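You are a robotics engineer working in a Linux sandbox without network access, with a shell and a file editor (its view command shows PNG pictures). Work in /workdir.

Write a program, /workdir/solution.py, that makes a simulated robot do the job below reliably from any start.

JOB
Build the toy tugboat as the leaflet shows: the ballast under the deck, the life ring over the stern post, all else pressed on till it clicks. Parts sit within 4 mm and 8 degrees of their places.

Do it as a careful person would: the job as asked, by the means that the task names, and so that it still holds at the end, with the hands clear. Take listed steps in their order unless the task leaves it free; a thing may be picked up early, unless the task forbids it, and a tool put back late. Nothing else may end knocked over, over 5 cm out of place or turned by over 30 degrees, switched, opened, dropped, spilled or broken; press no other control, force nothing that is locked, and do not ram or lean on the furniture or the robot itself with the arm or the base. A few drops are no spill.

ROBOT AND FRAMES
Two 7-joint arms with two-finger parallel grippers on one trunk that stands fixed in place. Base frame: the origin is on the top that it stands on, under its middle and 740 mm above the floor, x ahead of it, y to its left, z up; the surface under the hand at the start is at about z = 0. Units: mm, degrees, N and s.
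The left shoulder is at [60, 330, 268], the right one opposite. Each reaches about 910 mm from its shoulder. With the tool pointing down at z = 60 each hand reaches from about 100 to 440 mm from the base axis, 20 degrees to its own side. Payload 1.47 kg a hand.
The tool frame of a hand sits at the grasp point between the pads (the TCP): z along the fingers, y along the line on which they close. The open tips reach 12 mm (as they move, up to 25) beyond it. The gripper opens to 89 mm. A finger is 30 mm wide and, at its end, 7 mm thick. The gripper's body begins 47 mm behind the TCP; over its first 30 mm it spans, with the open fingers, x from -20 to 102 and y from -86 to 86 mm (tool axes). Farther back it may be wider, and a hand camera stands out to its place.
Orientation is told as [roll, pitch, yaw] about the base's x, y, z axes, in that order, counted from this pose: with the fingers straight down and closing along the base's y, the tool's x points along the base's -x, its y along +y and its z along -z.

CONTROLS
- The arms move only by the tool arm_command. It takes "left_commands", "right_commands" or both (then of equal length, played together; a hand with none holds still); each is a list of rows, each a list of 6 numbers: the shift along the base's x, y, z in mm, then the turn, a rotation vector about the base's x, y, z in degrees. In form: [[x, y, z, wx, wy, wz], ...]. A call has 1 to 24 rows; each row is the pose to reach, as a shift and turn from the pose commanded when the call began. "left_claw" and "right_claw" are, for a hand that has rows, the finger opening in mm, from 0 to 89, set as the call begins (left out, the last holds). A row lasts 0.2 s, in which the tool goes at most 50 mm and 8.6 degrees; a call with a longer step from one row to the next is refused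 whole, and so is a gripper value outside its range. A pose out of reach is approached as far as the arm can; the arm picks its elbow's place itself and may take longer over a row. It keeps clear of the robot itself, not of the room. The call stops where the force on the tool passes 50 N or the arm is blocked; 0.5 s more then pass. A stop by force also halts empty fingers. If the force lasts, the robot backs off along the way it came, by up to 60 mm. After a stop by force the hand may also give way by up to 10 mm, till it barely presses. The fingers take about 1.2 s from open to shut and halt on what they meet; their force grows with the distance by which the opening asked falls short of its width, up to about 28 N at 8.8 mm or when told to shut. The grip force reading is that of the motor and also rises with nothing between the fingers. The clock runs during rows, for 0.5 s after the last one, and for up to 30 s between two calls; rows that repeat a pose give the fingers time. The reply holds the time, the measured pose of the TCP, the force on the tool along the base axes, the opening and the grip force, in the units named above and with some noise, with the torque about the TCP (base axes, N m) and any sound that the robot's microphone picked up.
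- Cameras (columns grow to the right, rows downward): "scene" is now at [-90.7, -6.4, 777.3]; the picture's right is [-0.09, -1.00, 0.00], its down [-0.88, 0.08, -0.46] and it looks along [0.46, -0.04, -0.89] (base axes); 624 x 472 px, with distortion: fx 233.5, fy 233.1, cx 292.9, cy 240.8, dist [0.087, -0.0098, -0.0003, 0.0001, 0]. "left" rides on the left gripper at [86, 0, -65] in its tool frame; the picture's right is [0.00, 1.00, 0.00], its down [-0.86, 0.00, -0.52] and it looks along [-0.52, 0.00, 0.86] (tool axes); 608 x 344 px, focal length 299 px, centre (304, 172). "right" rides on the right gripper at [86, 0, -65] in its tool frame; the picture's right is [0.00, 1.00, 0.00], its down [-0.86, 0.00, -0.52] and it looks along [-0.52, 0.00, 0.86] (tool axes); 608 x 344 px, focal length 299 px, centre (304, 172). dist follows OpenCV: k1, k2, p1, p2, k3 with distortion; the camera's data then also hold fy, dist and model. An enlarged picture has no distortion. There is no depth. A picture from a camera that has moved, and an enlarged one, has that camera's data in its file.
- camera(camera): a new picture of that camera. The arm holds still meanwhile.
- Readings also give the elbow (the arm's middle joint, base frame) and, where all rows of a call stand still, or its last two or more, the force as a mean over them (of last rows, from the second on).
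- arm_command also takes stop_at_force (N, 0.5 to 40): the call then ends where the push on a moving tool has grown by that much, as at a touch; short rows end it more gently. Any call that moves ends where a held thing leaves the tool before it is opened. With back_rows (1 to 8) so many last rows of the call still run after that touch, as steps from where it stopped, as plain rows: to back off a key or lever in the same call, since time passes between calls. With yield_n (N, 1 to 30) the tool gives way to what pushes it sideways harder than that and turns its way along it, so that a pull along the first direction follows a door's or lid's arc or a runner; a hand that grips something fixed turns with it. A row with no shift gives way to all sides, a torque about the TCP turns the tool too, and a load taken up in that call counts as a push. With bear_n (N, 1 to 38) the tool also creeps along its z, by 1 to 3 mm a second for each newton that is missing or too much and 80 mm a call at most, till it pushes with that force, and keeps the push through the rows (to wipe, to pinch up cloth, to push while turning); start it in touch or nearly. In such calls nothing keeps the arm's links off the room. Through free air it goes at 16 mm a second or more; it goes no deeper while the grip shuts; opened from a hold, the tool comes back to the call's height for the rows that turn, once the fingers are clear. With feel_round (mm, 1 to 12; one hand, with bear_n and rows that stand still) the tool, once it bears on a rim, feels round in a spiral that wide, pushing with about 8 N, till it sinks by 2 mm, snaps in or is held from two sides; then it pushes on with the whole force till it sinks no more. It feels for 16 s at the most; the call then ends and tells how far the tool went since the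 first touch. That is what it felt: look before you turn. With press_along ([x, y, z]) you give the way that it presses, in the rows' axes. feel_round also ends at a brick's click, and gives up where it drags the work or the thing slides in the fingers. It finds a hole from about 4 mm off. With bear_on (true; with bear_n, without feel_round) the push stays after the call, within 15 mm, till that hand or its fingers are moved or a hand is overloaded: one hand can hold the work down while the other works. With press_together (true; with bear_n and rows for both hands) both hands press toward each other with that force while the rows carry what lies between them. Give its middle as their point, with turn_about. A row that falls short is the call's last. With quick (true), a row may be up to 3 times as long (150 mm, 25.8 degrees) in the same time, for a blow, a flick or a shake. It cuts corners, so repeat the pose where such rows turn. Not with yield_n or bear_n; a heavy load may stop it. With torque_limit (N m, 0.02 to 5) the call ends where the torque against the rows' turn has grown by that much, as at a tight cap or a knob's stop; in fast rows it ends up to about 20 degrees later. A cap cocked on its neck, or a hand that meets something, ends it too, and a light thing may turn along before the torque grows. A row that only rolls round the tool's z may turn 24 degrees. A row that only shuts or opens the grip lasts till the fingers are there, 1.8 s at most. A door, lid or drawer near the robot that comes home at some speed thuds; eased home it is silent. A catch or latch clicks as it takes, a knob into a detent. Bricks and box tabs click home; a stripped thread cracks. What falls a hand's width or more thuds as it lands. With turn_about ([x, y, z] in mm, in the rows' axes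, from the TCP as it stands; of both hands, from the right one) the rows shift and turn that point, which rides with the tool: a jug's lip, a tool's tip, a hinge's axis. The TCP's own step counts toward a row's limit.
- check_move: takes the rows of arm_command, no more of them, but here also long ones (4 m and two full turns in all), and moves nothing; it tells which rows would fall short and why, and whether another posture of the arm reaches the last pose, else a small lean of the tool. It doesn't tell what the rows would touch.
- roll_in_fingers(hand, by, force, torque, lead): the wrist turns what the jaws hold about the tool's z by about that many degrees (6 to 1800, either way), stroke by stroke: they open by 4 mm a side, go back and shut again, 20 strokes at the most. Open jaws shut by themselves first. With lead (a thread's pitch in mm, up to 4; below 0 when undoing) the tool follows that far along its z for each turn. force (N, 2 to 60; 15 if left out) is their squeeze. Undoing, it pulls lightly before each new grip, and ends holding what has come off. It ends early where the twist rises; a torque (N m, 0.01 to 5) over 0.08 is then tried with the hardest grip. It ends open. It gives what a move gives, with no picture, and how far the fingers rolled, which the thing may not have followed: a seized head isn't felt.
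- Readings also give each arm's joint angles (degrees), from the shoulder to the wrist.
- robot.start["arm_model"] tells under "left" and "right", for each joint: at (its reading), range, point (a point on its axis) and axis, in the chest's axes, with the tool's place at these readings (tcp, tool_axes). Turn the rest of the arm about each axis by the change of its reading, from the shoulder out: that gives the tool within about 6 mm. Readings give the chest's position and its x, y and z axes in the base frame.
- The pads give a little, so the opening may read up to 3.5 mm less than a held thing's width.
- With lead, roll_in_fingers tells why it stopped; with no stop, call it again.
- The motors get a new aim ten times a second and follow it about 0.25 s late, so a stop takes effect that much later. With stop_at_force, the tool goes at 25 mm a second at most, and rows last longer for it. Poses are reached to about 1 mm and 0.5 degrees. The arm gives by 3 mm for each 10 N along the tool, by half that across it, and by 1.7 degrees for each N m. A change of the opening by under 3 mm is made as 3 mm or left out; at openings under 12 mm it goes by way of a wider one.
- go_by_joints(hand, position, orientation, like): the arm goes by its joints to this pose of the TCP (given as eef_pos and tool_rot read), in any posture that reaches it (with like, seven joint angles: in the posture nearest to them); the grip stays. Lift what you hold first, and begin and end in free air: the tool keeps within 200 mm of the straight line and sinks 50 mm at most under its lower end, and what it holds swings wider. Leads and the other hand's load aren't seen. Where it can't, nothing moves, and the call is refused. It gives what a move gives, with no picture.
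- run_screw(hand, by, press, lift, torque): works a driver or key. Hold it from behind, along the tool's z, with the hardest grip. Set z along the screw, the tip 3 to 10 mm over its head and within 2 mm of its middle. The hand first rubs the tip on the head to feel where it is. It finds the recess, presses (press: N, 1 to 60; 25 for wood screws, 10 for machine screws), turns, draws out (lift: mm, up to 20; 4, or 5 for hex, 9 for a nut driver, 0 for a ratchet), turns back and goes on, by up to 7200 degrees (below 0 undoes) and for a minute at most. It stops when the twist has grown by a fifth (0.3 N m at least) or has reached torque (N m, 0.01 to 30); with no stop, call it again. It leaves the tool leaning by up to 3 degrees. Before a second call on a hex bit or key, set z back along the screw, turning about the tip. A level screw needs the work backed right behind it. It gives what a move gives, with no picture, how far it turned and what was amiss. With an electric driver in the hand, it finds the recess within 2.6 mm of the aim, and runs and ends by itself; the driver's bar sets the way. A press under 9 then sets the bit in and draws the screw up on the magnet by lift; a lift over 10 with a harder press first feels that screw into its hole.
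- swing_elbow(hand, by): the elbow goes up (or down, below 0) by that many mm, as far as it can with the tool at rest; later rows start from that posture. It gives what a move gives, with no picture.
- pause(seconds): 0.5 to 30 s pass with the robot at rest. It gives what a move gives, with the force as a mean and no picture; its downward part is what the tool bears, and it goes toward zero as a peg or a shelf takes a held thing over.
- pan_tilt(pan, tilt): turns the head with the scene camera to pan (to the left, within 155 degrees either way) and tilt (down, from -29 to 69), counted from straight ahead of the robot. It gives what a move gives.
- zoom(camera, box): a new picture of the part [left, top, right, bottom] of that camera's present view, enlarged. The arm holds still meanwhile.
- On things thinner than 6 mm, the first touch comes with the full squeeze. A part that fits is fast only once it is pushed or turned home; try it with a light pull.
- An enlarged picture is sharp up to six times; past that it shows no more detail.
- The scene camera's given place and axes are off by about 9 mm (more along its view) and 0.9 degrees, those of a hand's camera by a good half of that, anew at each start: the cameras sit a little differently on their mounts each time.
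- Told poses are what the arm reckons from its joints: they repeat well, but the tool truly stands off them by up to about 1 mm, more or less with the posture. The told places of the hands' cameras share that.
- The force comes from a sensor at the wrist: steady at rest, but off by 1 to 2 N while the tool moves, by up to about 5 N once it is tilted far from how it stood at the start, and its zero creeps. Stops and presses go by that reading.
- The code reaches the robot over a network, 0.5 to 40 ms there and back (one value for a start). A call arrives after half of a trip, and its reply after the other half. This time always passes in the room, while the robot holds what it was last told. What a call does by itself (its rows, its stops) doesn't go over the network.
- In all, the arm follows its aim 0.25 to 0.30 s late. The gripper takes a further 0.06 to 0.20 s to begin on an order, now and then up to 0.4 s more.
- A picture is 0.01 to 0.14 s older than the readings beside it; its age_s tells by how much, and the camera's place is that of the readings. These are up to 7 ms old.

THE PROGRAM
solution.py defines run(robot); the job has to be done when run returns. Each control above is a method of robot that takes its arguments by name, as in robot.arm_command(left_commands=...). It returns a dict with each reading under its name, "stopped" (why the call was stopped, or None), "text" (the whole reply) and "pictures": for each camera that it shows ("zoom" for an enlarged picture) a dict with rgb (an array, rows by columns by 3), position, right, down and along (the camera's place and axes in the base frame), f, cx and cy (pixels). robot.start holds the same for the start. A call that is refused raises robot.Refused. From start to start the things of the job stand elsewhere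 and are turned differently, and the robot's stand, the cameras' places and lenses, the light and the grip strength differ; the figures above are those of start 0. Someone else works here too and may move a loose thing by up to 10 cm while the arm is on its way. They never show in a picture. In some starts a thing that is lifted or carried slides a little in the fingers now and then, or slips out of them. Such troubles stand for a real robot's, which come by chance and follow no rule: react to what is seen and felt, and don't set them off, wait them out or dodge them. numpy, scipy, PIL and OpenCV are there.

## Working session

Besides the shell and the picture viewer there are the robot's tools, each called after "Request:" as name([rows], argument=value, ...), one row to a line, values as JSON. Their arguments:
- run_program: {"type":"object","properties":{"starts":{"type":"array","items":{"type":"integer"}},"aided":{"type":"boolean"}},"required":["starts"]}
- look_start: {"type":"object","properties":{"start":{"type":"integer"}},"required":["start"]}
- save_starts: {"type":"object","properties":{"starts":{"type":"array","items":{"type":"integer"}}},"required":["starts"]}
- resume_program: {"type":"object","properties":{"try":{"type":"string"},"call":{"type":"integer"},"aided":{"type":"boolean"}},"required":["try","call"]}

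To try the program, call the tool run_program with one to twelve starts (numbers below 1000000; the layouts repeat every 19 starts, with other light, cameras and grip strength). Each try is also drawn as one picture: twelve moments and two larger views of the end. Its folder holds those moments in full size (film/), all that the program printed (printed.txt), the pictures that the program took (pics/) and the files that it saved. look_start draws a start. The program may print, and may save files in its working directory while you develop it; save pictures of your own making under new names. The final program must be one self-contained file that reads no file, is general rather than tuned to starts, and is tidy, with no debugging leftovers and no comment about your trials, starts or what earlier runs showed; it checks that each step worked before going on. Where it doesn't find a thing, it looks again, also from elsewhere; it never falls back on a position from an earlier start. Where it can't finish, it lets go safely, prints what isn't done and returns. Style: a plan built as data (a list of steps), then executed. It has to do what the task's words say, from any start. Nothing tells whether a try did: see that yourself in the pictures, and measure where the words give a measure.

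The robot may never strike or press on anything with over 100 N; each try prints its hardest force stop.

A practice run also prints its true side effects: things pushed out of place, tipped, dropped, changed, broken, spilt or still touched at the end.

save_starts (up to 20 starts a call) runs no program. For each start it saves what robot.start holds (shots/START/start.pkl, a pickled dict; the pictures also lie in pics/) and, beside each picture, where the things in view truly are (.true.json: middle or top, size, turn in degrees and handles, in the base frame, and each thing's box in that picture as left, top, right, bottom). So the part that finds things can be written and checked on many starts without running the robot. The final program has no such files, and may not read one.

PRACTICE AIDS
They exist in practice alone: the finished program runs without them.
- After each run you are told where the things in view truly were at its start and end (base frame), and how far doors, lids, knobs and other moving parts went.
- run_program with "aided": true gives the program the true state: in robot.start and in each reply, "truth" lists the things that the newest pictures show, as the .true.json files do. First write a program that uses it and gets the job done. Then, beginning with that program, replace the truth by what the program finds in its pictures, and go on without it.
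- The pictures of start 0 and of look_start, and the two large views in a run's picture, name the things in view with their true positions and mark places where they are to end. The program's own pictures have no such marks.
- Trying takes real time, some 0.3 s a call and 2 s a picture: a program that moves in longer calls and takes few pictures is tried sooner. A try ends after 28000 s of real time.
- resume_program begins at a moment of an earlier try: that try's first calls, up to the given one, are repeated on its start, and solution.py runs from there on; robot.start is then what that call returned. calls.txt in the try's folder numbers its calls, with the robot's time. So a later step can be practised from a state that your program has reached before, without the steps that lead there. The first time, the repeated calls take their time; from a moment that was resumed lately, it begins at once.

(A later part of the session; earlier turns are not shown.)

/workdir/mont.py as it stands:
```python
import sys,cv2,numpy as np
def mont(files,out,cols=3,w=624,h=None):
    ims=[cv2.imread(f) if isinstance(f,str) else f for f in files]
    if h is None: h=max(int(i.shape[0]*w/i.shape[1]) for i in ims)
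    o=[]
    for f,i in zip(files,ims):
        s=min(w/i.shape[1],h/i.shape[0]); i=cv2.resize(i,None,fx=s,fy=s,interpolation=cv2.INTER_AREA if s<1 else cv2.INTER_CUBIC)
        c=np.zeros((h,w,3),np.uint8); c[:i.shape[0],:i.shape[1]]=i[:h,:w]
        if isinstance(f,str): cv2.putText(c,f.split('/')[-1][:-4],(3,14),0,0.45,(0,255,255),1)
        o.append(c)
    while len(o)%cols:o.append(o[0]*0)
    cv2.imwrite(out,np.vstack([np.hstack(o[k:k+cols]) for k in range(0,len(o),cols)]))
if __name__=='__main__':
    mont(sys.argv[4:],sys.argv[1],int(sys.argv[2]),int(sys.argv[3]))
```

Request:
run_program(starts=[1], aided=true)

```text
start 1: the program ran to its end; ended at 209 s after 189 calls; force stops 0; side effects: none; picture: runs/006_start1/film.png
truly, at the start (base frame, mm): tugboat hull middle [384.0, 196.0, 33.0], turned -94.0 degrees; ballast block middle [626.0, 474.0, 13.0], turned -135.0 degrees; life ring middle [572.0, 420.0, 9.0], turned -135.0 degrees; tugboat deck middle [637.0, 372.0, 15.0], turned -135.0 degrees; tugboat cabin middle [283.0, 4.0, 20.0], turned -137.0 degrees; wheelhouse middle [229.0, -46.0, 19.0], turned -137.0 degrees; wheelhouse roof middle [176.0, -95.0, 13.0], turned -137.0 degrees; roof lamp middle [121.0, -34.0, 15.0], turned -137.0 degrees; tugboat funnel middle [227.0, 64.0, 29.0], turned -137.0 degrees; funnel top middle [174.0, 15.0, 11.0], turned -137.0 degrees; toy sailor middle [529.0, 377.0, 22.0], turned -135.0 degrees; tugboat leaflet middle [593.0, 62.0, 133.0], turned -134.0 degrees; deck tray middle [610.0, 398.0, 6.0], turned -135.0 degrees; cabin tray middle [203.0, -16.0, 6.0], turned -137.0 degrees
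truly, at the end (base frame, mm): tugboat hull middle [384.0, 196.0, 33.0], turned -94.0 degrees; ballast block middle [626.0, 474.0, 13.0], turned -135.0 degrees; life ring middle [572.0, 420.0, 9.0], turned -135.0 degrees; tugboat deck middle [637.0, 372.0, 15.0], turned -135.0 degrees; tugboat cabin middle [283.0, 4.0, 20.0], turned -137.0 degrees; wheelhouse middle [229.0, -46.0, 19.0], turned -137.0 degrees; wheelhouse roof middle [176.0, -95.0, 13.0], turned -137.0 degrees; roof lamp middle [121.0, -34.0, 15.0], turned -137.0 degrees; tugboat funnel middle [227.0, 64.0, 29.0], turned -137.0 degrees; funnel top middle [174.0, 15.0, 11.0], turned -137.0 degrees; toy sailor middle [529.0, 377.0, 22.0], turned -135.0 degrees; cabin tray middle [203.0, -16.0, 6.0], turned -137.0 degrees; deck tray middle [610.0, 398.0, 6.0], turned -135.0 degrees; tugboat leaflet middle [593.0, 62.0, 133.0], turned -134.0 degrees
137.1] [18.8, -1.3, 36.9, 136.2, 1.2, 45.1, 11.9] [0.3, 0.0, -0.1] 119.7
right go [295.09  -8.96 127.  ] -> [295.6, -9.0, 127.0] [-0.1, -0.2, 132.8] [15.0, -6.4, 38.5, 140.6, 5.8, 44.4, 96.4] [0.3, 0.1, 0.0] 124.6
right go [241.09 -58.96 126.  ] -> [240.5, -58.8, 126.8] [-0.1, 0.2, 132.8] [19.1, -23.9, 38.3, 153.7, 19.7, 47.1, 88.4] [0.1, -0.1, 0.2] 127.7
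right go [241.96 -33.91 126.  ] -> [242.3, -33.6, 126.0] [0.1, -0.1, -136.7] [32.9, -15.9, 25.8, 150.1, 9.7, 44.7, 7.7] [0.3, 0.0, 0.0] 132.5
right go [216.91 -33.04 126.  ] -> [216.6, -33.7, 125.3] [0.0, 0.1, -47.1] [48.0, -17.5, 14.4, 152.7, 6.3, 44.4, -75.6] [0.5, 0.0, -0.1] 137.4
right go [163.91 -82.04 120.  ] -> [164.3, -80.8, 120.9] [0.0, 0.1, -46.8] [53.2, -32.6, 15.4, 164.5, 11.4, 47.6, -74.6] [0.3, 0.0, -0.2] 141.2
right go [188.96 -82.91 120.  ] -> [188.4, -83.2, 120.2] [-0.3, 0.0, -137.1] [33.6, -33.5, 31.1, 162.6, 22.5, 49.0, 2.1] [0.4, 0.2, -0.1] 146.3
right go [ 188.09 -107.96  120.  ] -> [188.3, -108.0, 119.7] [0.1, -0.1, 132.9] [17.9, -46.7, 45.6, 164.8, 37.9, 58.3, 77.7] [0.5, 0.1, 0.0] 151.1
right go [186.09   2.04 118.  ] -> [185.2, 1.2, 117.2] [0.1, -0.1, 133.0] [4.5, -26.9, 65.1, 148.0, 33.0, 49.2, 90.9] [0.3, 0.0, 0.1] 155.2
right go [186.96  27.09 118.  ] -> [187.4, 26.9, 118.2] [-0.1, 0.2, -137.2] [16.8, -12.4, 53.7, 144.7, 14.6, 43.5, 16.5] [0.2, -0.1, 0.1] 160.1
right go [161.91  27.96 118.  ] -> [161.9, 28.1, 118.0] [0.1, 0.1, -46.9] [33.1, -11.5, 41.3, 146.2, 11.2, 42.9, -67.5] [0.5, 0.1, -0.1] 164.9
right go [214.91  76.96 136.  ] -> [215.0, 77.4, 136.0] [0.1, 0.2, -47.1] [28.5, 1.0, 40.7, 132.4, -0.7, 46.7, -63.2] [0.3, 0.0, 0.1] 168.1
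right go [239.96  76.09 136.  ] -> [240.6, 75.8, 135.8] [-0.3, -0.3, -136.9] [29.4, 3.0, 36.7, 130.4, -2.0, 47.4, 24.3] [0.2, -0.2, -0.1] 173.0
right go [239.09  51.04 136.  ] -> [239.2, 51.3, 136.4] [-0.1, -0.1, 132.9] [29.3, -2.3, 35.4, 135.3, 1.9, 46.4, 110.5] [0.1, -0.1, 0.1] 178.1
right go [147.23 -62.13 156.2 ] -> [147.0, -62.7, 155.8] [-0.2, 0.2, 132.6] [39.7, -38.8, 32.3, 158.6, 23.0, 57.7, 100.6] [0.0, -0.4, 0.0] 181.5
right go [159.46 -34.   156.2 ] -> [159.3, -34.3, 156.4] [0.0, 0.1, -179.5] [46.0, -28.5, 25.2, 153.9, 14.7, 53.2, 59.0] [0.2, -0.3, 0.0] 185.4
right go [149.13  -7.77 156.2 ] -> [149.2, -7.5, 156.3] [0.1, 0.1, -137.1] [53.2, -22.3, 21.1, 150.1, 10.0, 51.2, 23.7] [0.2, -0.1, 0.1] 189.2
right go [ 280 -100  250] -> [279.1, -98.3, 249.9] [0.1, -0.1, -136.8] [42.9, -30.7, 3.2, 141.6, 1.6, 69.2, 1.9] [0.3, -0.5, 0.0] 193.8
```

```bash
cd /workdir; head -28 runs/006_start1/printed.txt | cut -c1-200; cat > dev/viewlog.py <<'E'
import pickle,sys,cv2
sys.path.insert(0,'/workdir')
from mont import mont
L=pickle.load(open(sys.argv[1],'rb'))
idx=eval(sys.argv[2]); ims=[]
for i in idx:
    im=L[i]['rgb'][:,:,::-1].copy(); cv2.putText(im,f"{i} {L[i]['tag']}",(3,14),0,0.5,(0,255,255),1); ims.append(im)
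mont(ims,'/workdir/pics/a.png',int(sys.argv[3]),int(sys.argv[4]))
print(len(L))
E
python3 dev/viewlog.py runs/006_start1/log.pkl "[0,1,3,8,9,10,12,15,18,21,22,23]" 3 608
```

```text
right go [ 350 -250  330] -> [350.5, -248.8, 330.5] [0.0, 0.0, 0.0] [19.3, -34.7, -2.7, 131.1, -1.5, 83.6, -162.7] [0.0, -0.1, 0.0] 2.8
left go [400 300 300] -> [399.2, 299.7, 299.7] [0.0, -0.2, -30.1] [-37.2, -33.7, 32.7, 130.3, 17.9, 79.3, 137.5] [0.1, 0.7, 0.0] 4.4
left go [367.52 211.91 153.55] -> [367.7, 212.5, 153.0] [-0.2, 0.3, -43.9] [-28.1, -31.1, 47.7, 149.8, 27.5, 56.0, 134.8] [0.5, 0.5, 0.0] 6.0
left go [385.6  218.85 153.55] -> [386.5, 218.6, 154.0] [0.2, -0.1, -93.9] [-20.5, -23.5, 38.6, 148.2, 18.5, 51.9, 90.1] [-0.2, -0.1, 0.1] 10.1
left go [401.55 210.72 153.55] -> [401.4, 210.5, 153.6] [0.1, 0.0, -140.3] [-13.4, -17.6, 32.1, 145.4, 12.1, 50.3, 49.4] [0.1, 0.2, 0.2] 13.9
left go [406.85 194.4  153.55] -> [407.0, 194.1, 153.5] [-0.1, 0.0, 175.8] [-6.4, -14.3, 27.4, 143.4, 8.5, 49.7, 10.6] [0.2, 0.2, 0.1] 17.8
left go [398.72 178.45 153.55] -> [398.5, 179.1, 153.1] [0.1, 0.1, 129.9] [1.2, -14.2, 22.5, 143.9, 7.2, 49.5, -31.8] [0.2, 0.3, 0.4] 21.6
left go [382.4  173.15 153.55] -> [382.0, 173.3, 153.4] [-0.1, 0.1, 85.9] [8.6, -16.4, 17.0, 146.3, 6.4, 49.5, -73.2] [0.1, 0.3, 0.0] 25.5
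left go [406.85 194.4  153.55] -> [407.3, 194.0, 153.8] [0.3, 0.0, 175.9] [-7.5, -14.5, 28.2, 143.4, 9.2, 49.7, 9.8] [0.2, 0.3, -0.2] 30.4
left go [385.6  218.85 153.55] -> [385.9, 219.7, 154.0] [0.1, -0.2, -94.1] [-21.0, -23.8, 38.9, 148.3, 18.9, 52.1, 89.4] [0.2, 0.1, 0.3] 35.5
left go [424.15 193.19 168.7 ] -> [424.0, 193.0, 168.3] [0.0, 31.1, -3.6] [71.2, 25.2, -62.4, 109.1, 22.8, 92.2, 175.3] [-0.2, 0.0, 0.0] 40.9
left go [500 350 250] -> [500.2, 350.1, 249.7] [-0.3, -0.1, -45.1] [73.5, -19.7, -68.8, 119.4, -19.4, 69.2, 148.0] [0.1, 0.2, -0.3] 45.0
left go [665.45 343.55 163.7 ] -> [665.2, 341.1, 162.1] [0.1, 31.5, -44.9] [176.6, -66.4, -138.8, 31.0, -53.4, 116.5, 147.7] [-0.2, -1.3, -1.2] 46.9
left go [609.8 399.2 154.2] -> [610.7, 397.2, 154.4] [-0.1, 0.0, -45.2] [117.4, -44.0, -108.3, 100.3, -44.6, 70.0, 156.2] [0.0, 0.2, -0.3] 51.3
left go [637.   410.46 154.2 ] -> [635.9, 411.3, 154.2] [0.1, -0.2, -90.2] [119.7, -52.2, -105.7, 92.5, -51.4, 75.9, 111.8] [0.1, 0.0, -0.2] 55.9
left go [664.2 399.2 154.2] -> [664.7, 399.0, 154.4] [0.0, 0.0, -135.0] [126.2, -58.8, -103.8, 83.7, -57.1, 81.7, 68.5] [0.2, 0.0, 0.4] 59.8
left go [675.46 372.   154.2 ] -> [676.0, 372.3, 154.3] [0.2, 0.0, 179.9] [129.8, -62.8, -100.5, 80.6, -61.2, 85.0, 26.5] [0.1, -0.1, 0.2] 63.8
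left go [664.2 344.8 154.2] -> [663.9, 344.6, 154.5] [-0.1, 0.1, 134.9] [128.9, -65.8, -95.2, 84.7, -65.5, 87.3, -13.1] [0.2, 0.2, 0.3] 67.7
left go [653.2 446.8 154.2] -> [652.6, 446.5, 154.2] [-0.1, 0.3, 134.9] [119.1, -65.9, -95.1, 84.7, -65.5, 87.3, -23.0] [0.1, -0.2, 0.2] 70.9
left go [653.2 501.2 154.2] -> [653.2, 501.7, 154.4] [0.0, -0.2, -134.8] [118.3, -60.9, -102.9, 80.5, -58.8, 83.6, 58.8] [-0.1, 0.1, -0.1] 75.9
left go [598.8 501.2 154.2] -> [598.6, 501.0, 153.9] [0.1, 0.2, -44.9] [108.8, -45.6, -109.1, 97.6, -45.8, 71.2, 145.9] [-0.2, 0.1, 0.3] 80.8
left go [544.8 447.2 150.2] -> [544.7, 447.7, 150.7] [0.1, -0.1, -45.0] [97.0, -39.6, -99.2, 114.7, -43.8, 65.3, 151.9] [0.3, 0.2, 0.5] 83.8
left go [599.2 447.2 150.2] -> [599.8, 447.2, 150.0] [0.0, -0.1, -134.8] [108.2, -57.1, -96.8, 99.8, -58.0, 79.1, 68.1] [-0.2, 0.3, 0.1] 88.8
left go [599.2 392.8 150.2] -> [598.4, 392.4, 150.1] [0.1, 0.2, 134.8] [111.3, -66.4, -88.6, 101.8, -66.5, 86.4, -12.4] [-0.3, 0.0, 0.1] 93.6
left go [556.2 349.8 163.2] -> [556.3, 350.2, 162.8] [-0.4, 0.0, 135.0] [107.3, -63.8, -84.1, 111.9, -63.9, 85.5, -5.4] [0.0, 0.0, 0.0] 96.7
left go [556.2 404.2 163.2] -> [557.1, 403.6, 162.8] [0.2, 0.0, -134.7] [101.3, -52.5, -90.7, 111.6, -54.7, 76.3, 73.7] [-0.1, 0.0, 0.2] 101.5
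left go [501.8 404.2 163.2] -> [500.9, 404.5, 163.1] [0.0, -0.2, -44.6] [85.2, -33.4, -86.9, 125.6, -38.2, 62.3, 154.3] [0.0, 0.1, 0.1] 106.4
left go [450 480 330] -> [450.0, 480.1, 330.5] [-0.1, -0.3, -44.9] [63.8, -38.8, -62.0, 110.6, -33.3, 89.9, 143.2] [-0.1, 0.3, 0.2] 110.2
47
```

View /workdir/pics/a.png

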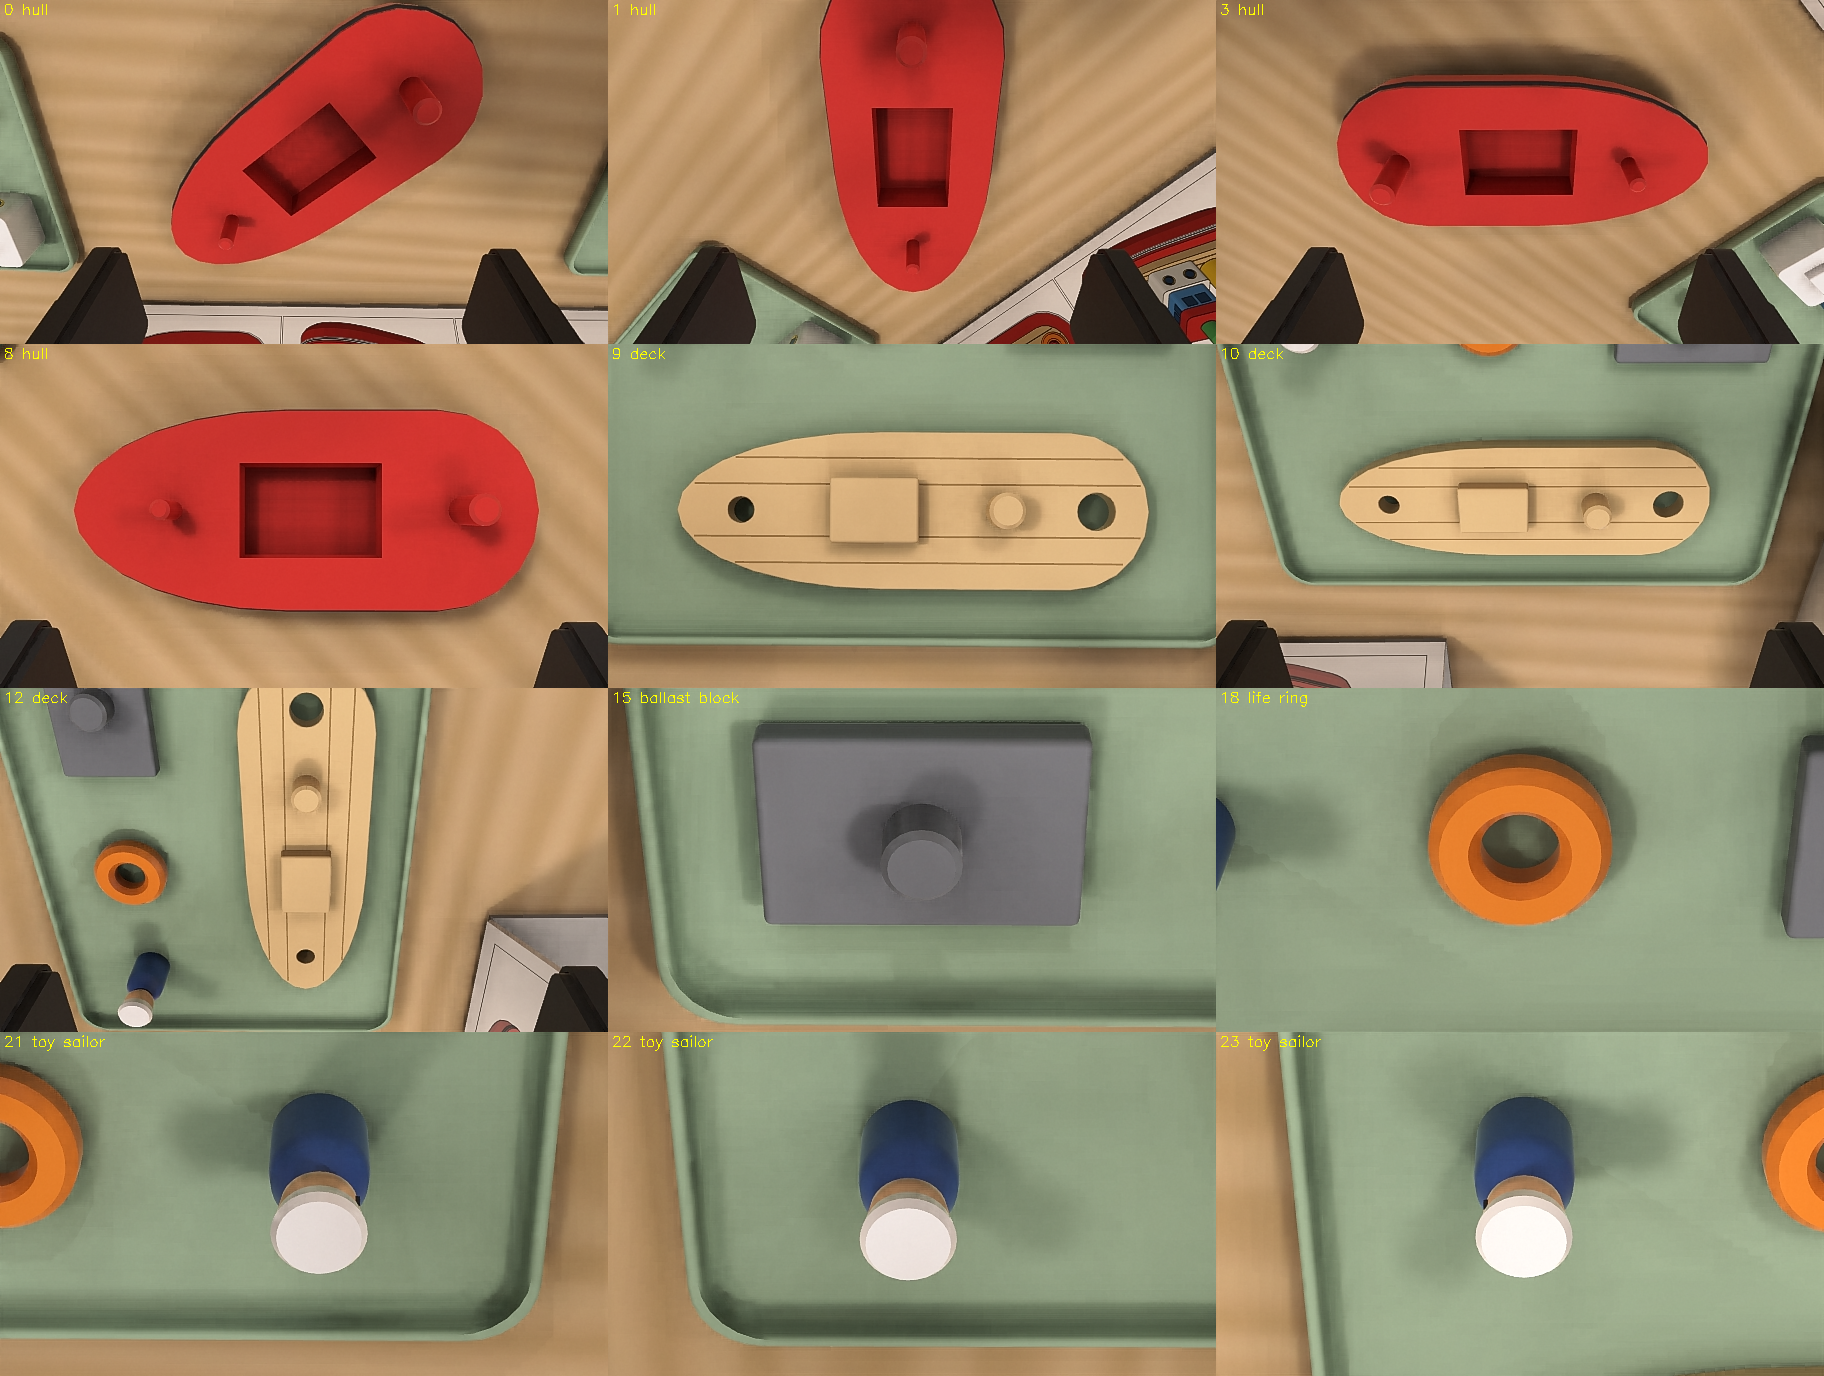

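```bash
cd /workdir; python3 dev/viewlog.py runs/006_start1/log.pkl "[24,25,27,28,30,31,33,36,39,42,44,46]" 3 608; python3 -c "
import pickle,numpy as np
from scipy.spatial.transform import Rotation as Ro
np.set_printoptions(precision=2,suppress=True,linewidth=200)
R0=np.diag([-1.,1,-1])
L=pickle.load(open('runs/006_start1/log.pkl','rb'))
for i,p in enumerate(L):
    h=p['hand'];s=p['state']
    R=Ro.from_euler('xyz',s[h+'_tool_rot'],degrees=True).as_matrix()@R0
    if i%3==0 or i>41: print(i,R.T@(p['position']-s[h+'_eef_pos']),R.T@p['along']*100,R.T@p['right']*100,p['f'],p['cx'],p['cy'],p['rgb'].shape,p['box'],s[h+'_finger_gap'])
"
```

```text
47
0 [ 86.66  -0.8  -63.79] [-51.67   0.14  85.62] [  0.   100.    -0.16] 388.2 304.0 172.0 (344, 608, 3) [70.15384615384616, 39.69230769230771, 537.8461538461538, 304.30769230769226] 88.8
3 [ 85.23   0.14 -63.6 ] [-51.59  -0.13  85.67] [ -0.09 100.     0.11] 388.2 304.0 172.0 (344, 608, 3) [70.15384615384616, 39.69230769230771, 537.8461538461538, 304.30769230769226] 88.8
6 [ 85.3   -0.11 -63.7 ] [-51.63  -0.2   85.64] [ -0.14 100.     0.15] 388.2 304.0 172.0 (344, 608, 3) [70.15384615384616, 39.69230769230771, 537.8461538461538, 304.30769230769226] 88.8
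9 [ 86.16  -0.48 -63.32] [-51.77   0.14  85.56] [  0.03 100.    -0.14] 716.3 304.0 172.0 (344, 608, 3) [177.33333333333331, 100.33333333333333, 430.6666666666667, 243.66666666666669] 88.8
12 [ 85.77  -0.62 -63.6 ] [-51.59  -0.04  85.66] [ -0.14 100.    -0.03] 537.2 304.0 172.0 (344, 608, 3) [135.11111111111111, 76.44444444444444, 472.8888888888889, 267.55555555555554] 88.8
15 [ 85.78   0.59 -63.8 ] [-51.77  -0.18  85.56] [  0.04 100.01   0.24] 1342.8 304.0 172.0 (344, 608, 3) [236.44444444444446, 133.77777777777777, 371.55555555555554, 210.22222222222223] 88.8
18 [ 86.82  -0.75 -63.6 ] [-51.7    0.12  85.6 ] [ -0.11 100.    -0.21] 1342.8 304.0 172.0 (344, 608, 3) [236.44444444444446, 133.77777777777777, 371.55555555555554, 210.22222222222223] 88.8
21 [ 85.84   0.48 -63.8 ] [-51.72  -0.25  85.58] [ -0.05 100.     0.25] 1342.8 304.0 172.0 (344, 608, 3) [236.44444444444446, 133.77777777777777, 371.55555555555554, 210.22222222222223] 88.8
24 [ 86.03   0.98 -64.55] [-51.69   0.04  85.61] [ -0.16 100.    -0.15] 1044.6 304.0 172.0 (344, 608, 3) [217.14285714285714, 122.85714285714286, 390.8571428571429, 221.14285714285714] 88.8
27 [ 86.87  -0.87 -64.  ] [-51.73  -0.15  85.58] [ -0.13 100.     0.1 ] 1044.6 304.0 172.0 (344, 608, 3) [217.14285714285714, 122.85714285714286, 390.8571428571429, 221.14285714285714] 88.8
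30 [ 85.96   0.91 -64.55] [-51.68   0.11  85.62] [ -0.14 100.    -0.2 ] 1044.6 304.0 172.0 (344, 608, 3) [217.14285714285714, 122.85714285714286, 390.8571428571429, 221.14285714285714] 88.8
33 [ 86.81  -0.87 -64.45] [-51.69  -0.1   85.6 ] [ 0.01 99.99  0.12] 1044.6 304.0 172.0 (344, 608, 3) [217.14285714285714, 122.85714285714286, 390.8571428571429, 221.14285714285714] 88.8
36 [ 85.55   0.87 -64.65] [-51.66   0.2   85.62] [-0.01 99.99 -0.23] 1044.6 304.0 172.0 (344, 608, 3) [217.14285714285714, 122.85714285714286, 390.8571428571429, 221.14285714285714] 88.8
39 [ 86.68  -1.14 -64.25] [-51.66  -0.16  85.63] [ -0.05 100.     0.16] 1493.0 304.0 172.0 (344, 608, 3) [243.2, 137.6, 364.8, 206.4] 88.8
42 [ 87.27   0.55 -64.35] [-51.55  -0.01  85.69] [-0.08 99.99 -0.04] 298.6 304.0 172.0 (344, 608, 3) None 88.8
43 [ 87.2    0.62 -64.25] [-51.55  -0.01  85.69] [-0.08 99.99 -0.04] 298.6 304.0 172.0 (344, 608, 3) None 59.9
44 [ 87.2    0.62 -64.35] [-51.55  -0.02  85.69] [ -0.1  100.    -0.05] 298.6 304.0 172.0 (344, 608, 3) None 40.0
45 [ 87.2    0.62 -64.35] [-51.56  -0.01  85.68] [ -0.1  100.    -0.05] 298.6 304.0 172.0 (344, 608, 3) None 20.0
46 [ 87.2    0.62 -64.25] [-51.57  -0.    85.68] [ -0.1  100.    -0.06] 298.6 304.0 172.0 (344, 608, 3) None 0.0
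```

View /workdir/pics/a.png

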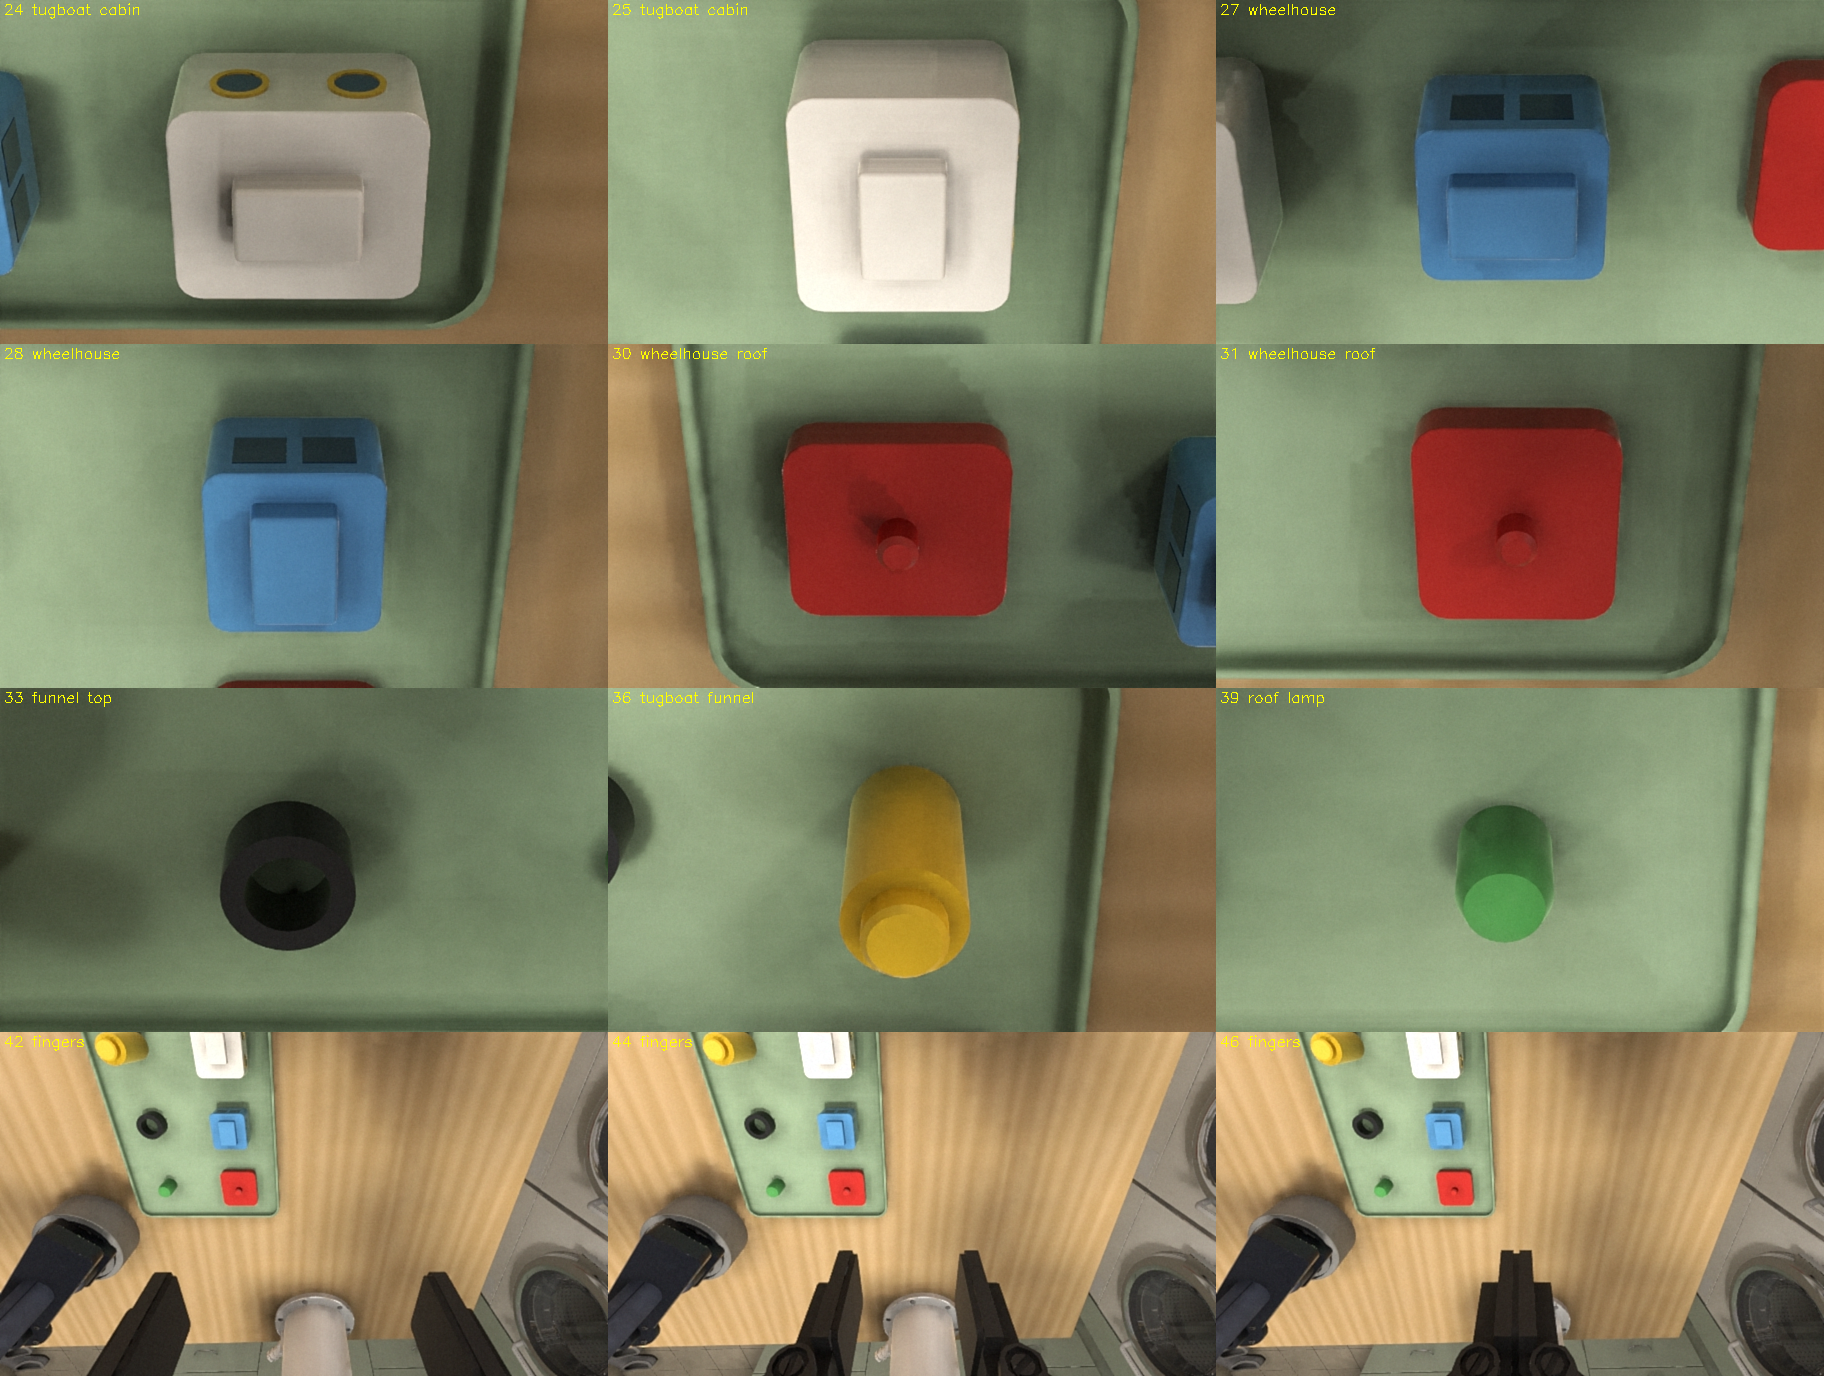

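```bash
cd /workdir; cat > dev/m1.py <<'E'
import pickle,cv2,numpy as np
np.set_printoptions(precision=1,suppress=True,linewidth=200)
L=pickle.load(open('runs/006_start1/log.pkl','rb'))
def back(p,uv,z):
    uv=np.atleast_2d(uv).astype(float)
    d=p['along']+np.outer((uv[:,0]+.5-p['cx'])/p['f'],p['right'])+np.outer((uv[:,1]+.5-p['cy'])/p['f'],p['down'])
    return p['position']+d*((z-p['position'][2])/d[:,2])[:,None]
for i,z,c,yaw in [(8,38,(384,196),-94),(9,13,(637,372),-135)]:
    p=L[i]; im=cv2.resize(p['rgb'],None,fx=4,fy=4,interpolation=cv2.INTER_CUBIC).astype(float)
    m=(im[...,0]>1.9*im[...,1]) if i==8 else (im[...,0]>1.08*im[...,1])
    cs,_=cv2.findContours(m.astype(np.uint8),cv2.RETR_LIST,cv2.CHAIN_APPROX_NONE)
    cs=[k for k in cs if cv2.pointPolygonTest(k,(1216,688),False)>0]
    k=max(cs,key=len); a=cv2.approxPolyDP(k,2.2,True)[:,0]
    X=back(p,(a+.5)/4-.5,z)[:,:2]-c
    t=np.radians(yaw); X=X@np.array([[np.cos(t),-np.sin(t)],[np.sin(t),np.cos(t)]])
    X-=(X.max(0)+X.min(0))/2
    print(X.tolist().__len__(), X.round(1).tolist())
    cv2.imwrite(f'pics/top{i}.png',cv2.resize(p['rgb'][:,:,::-1],None,fx=2.5,fy=2.5,interpolation=cv2.INTER_CUBIC))
E
python3 dev/m1.py
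```

```text
30 [[99.1, -0.1], [99.1, 1.2], [96.9, 9.9], [90.5, 18.6], [77.5, 28.2], [64.2, 34.2], [46.9, 39.3], [28.8, 42.2], [9.1, 43.1], [-53.9, 43.1], [-58.4, 42.6], [-69.7, 40.5], [-81.9, 34.2], [-91.0, 25.1], [-97.1, 13.0], [-99.1, 0.3], [-96.9, -13.7], [-90.8, -25.5], [-81.4, -34.6], [-71.8, -39.7], [-68.1, -41.3], [-55.3, -43.1], [9.7, -42.8], [29.2, -41.6], [47.5, -38.6], [64.4, -33.5], [78.6, -26.8], [84.5, -22.5], [90.6, -17.7], [97.0, -8.9]]
32 [[82.1, -0.5], [80.6, 5.5], [75.5, 11.4], [66.4, 17.1], [62.3, 18.4], [58.8, 20.1], [54.7, 21.5], [39.9, 24.9], [27.0, 26.6], [10.2, 27.4], [-54.5, 27.6], [-62.7, 26.3], [-67.2, 24.4], [-70.7, 22.5], [-76.7, 16.5], [-80.6, 9.2], [-82.1, 0.9], [-82.0, -1.5], [-81.1, -7.7], [-79.8, -10.6], [-77.0, -15.9], [-71.3, -21.7], [-63.6, -25.9], [-55.7, -27.3], [-51.6, -27.5], [12.5, -27.6], [26.9, -27.0], [42.4, -24.9], [56.2, -21.6], [66.3, -17.7], [75.1, -12.3], [80.2, -6.8]]
```

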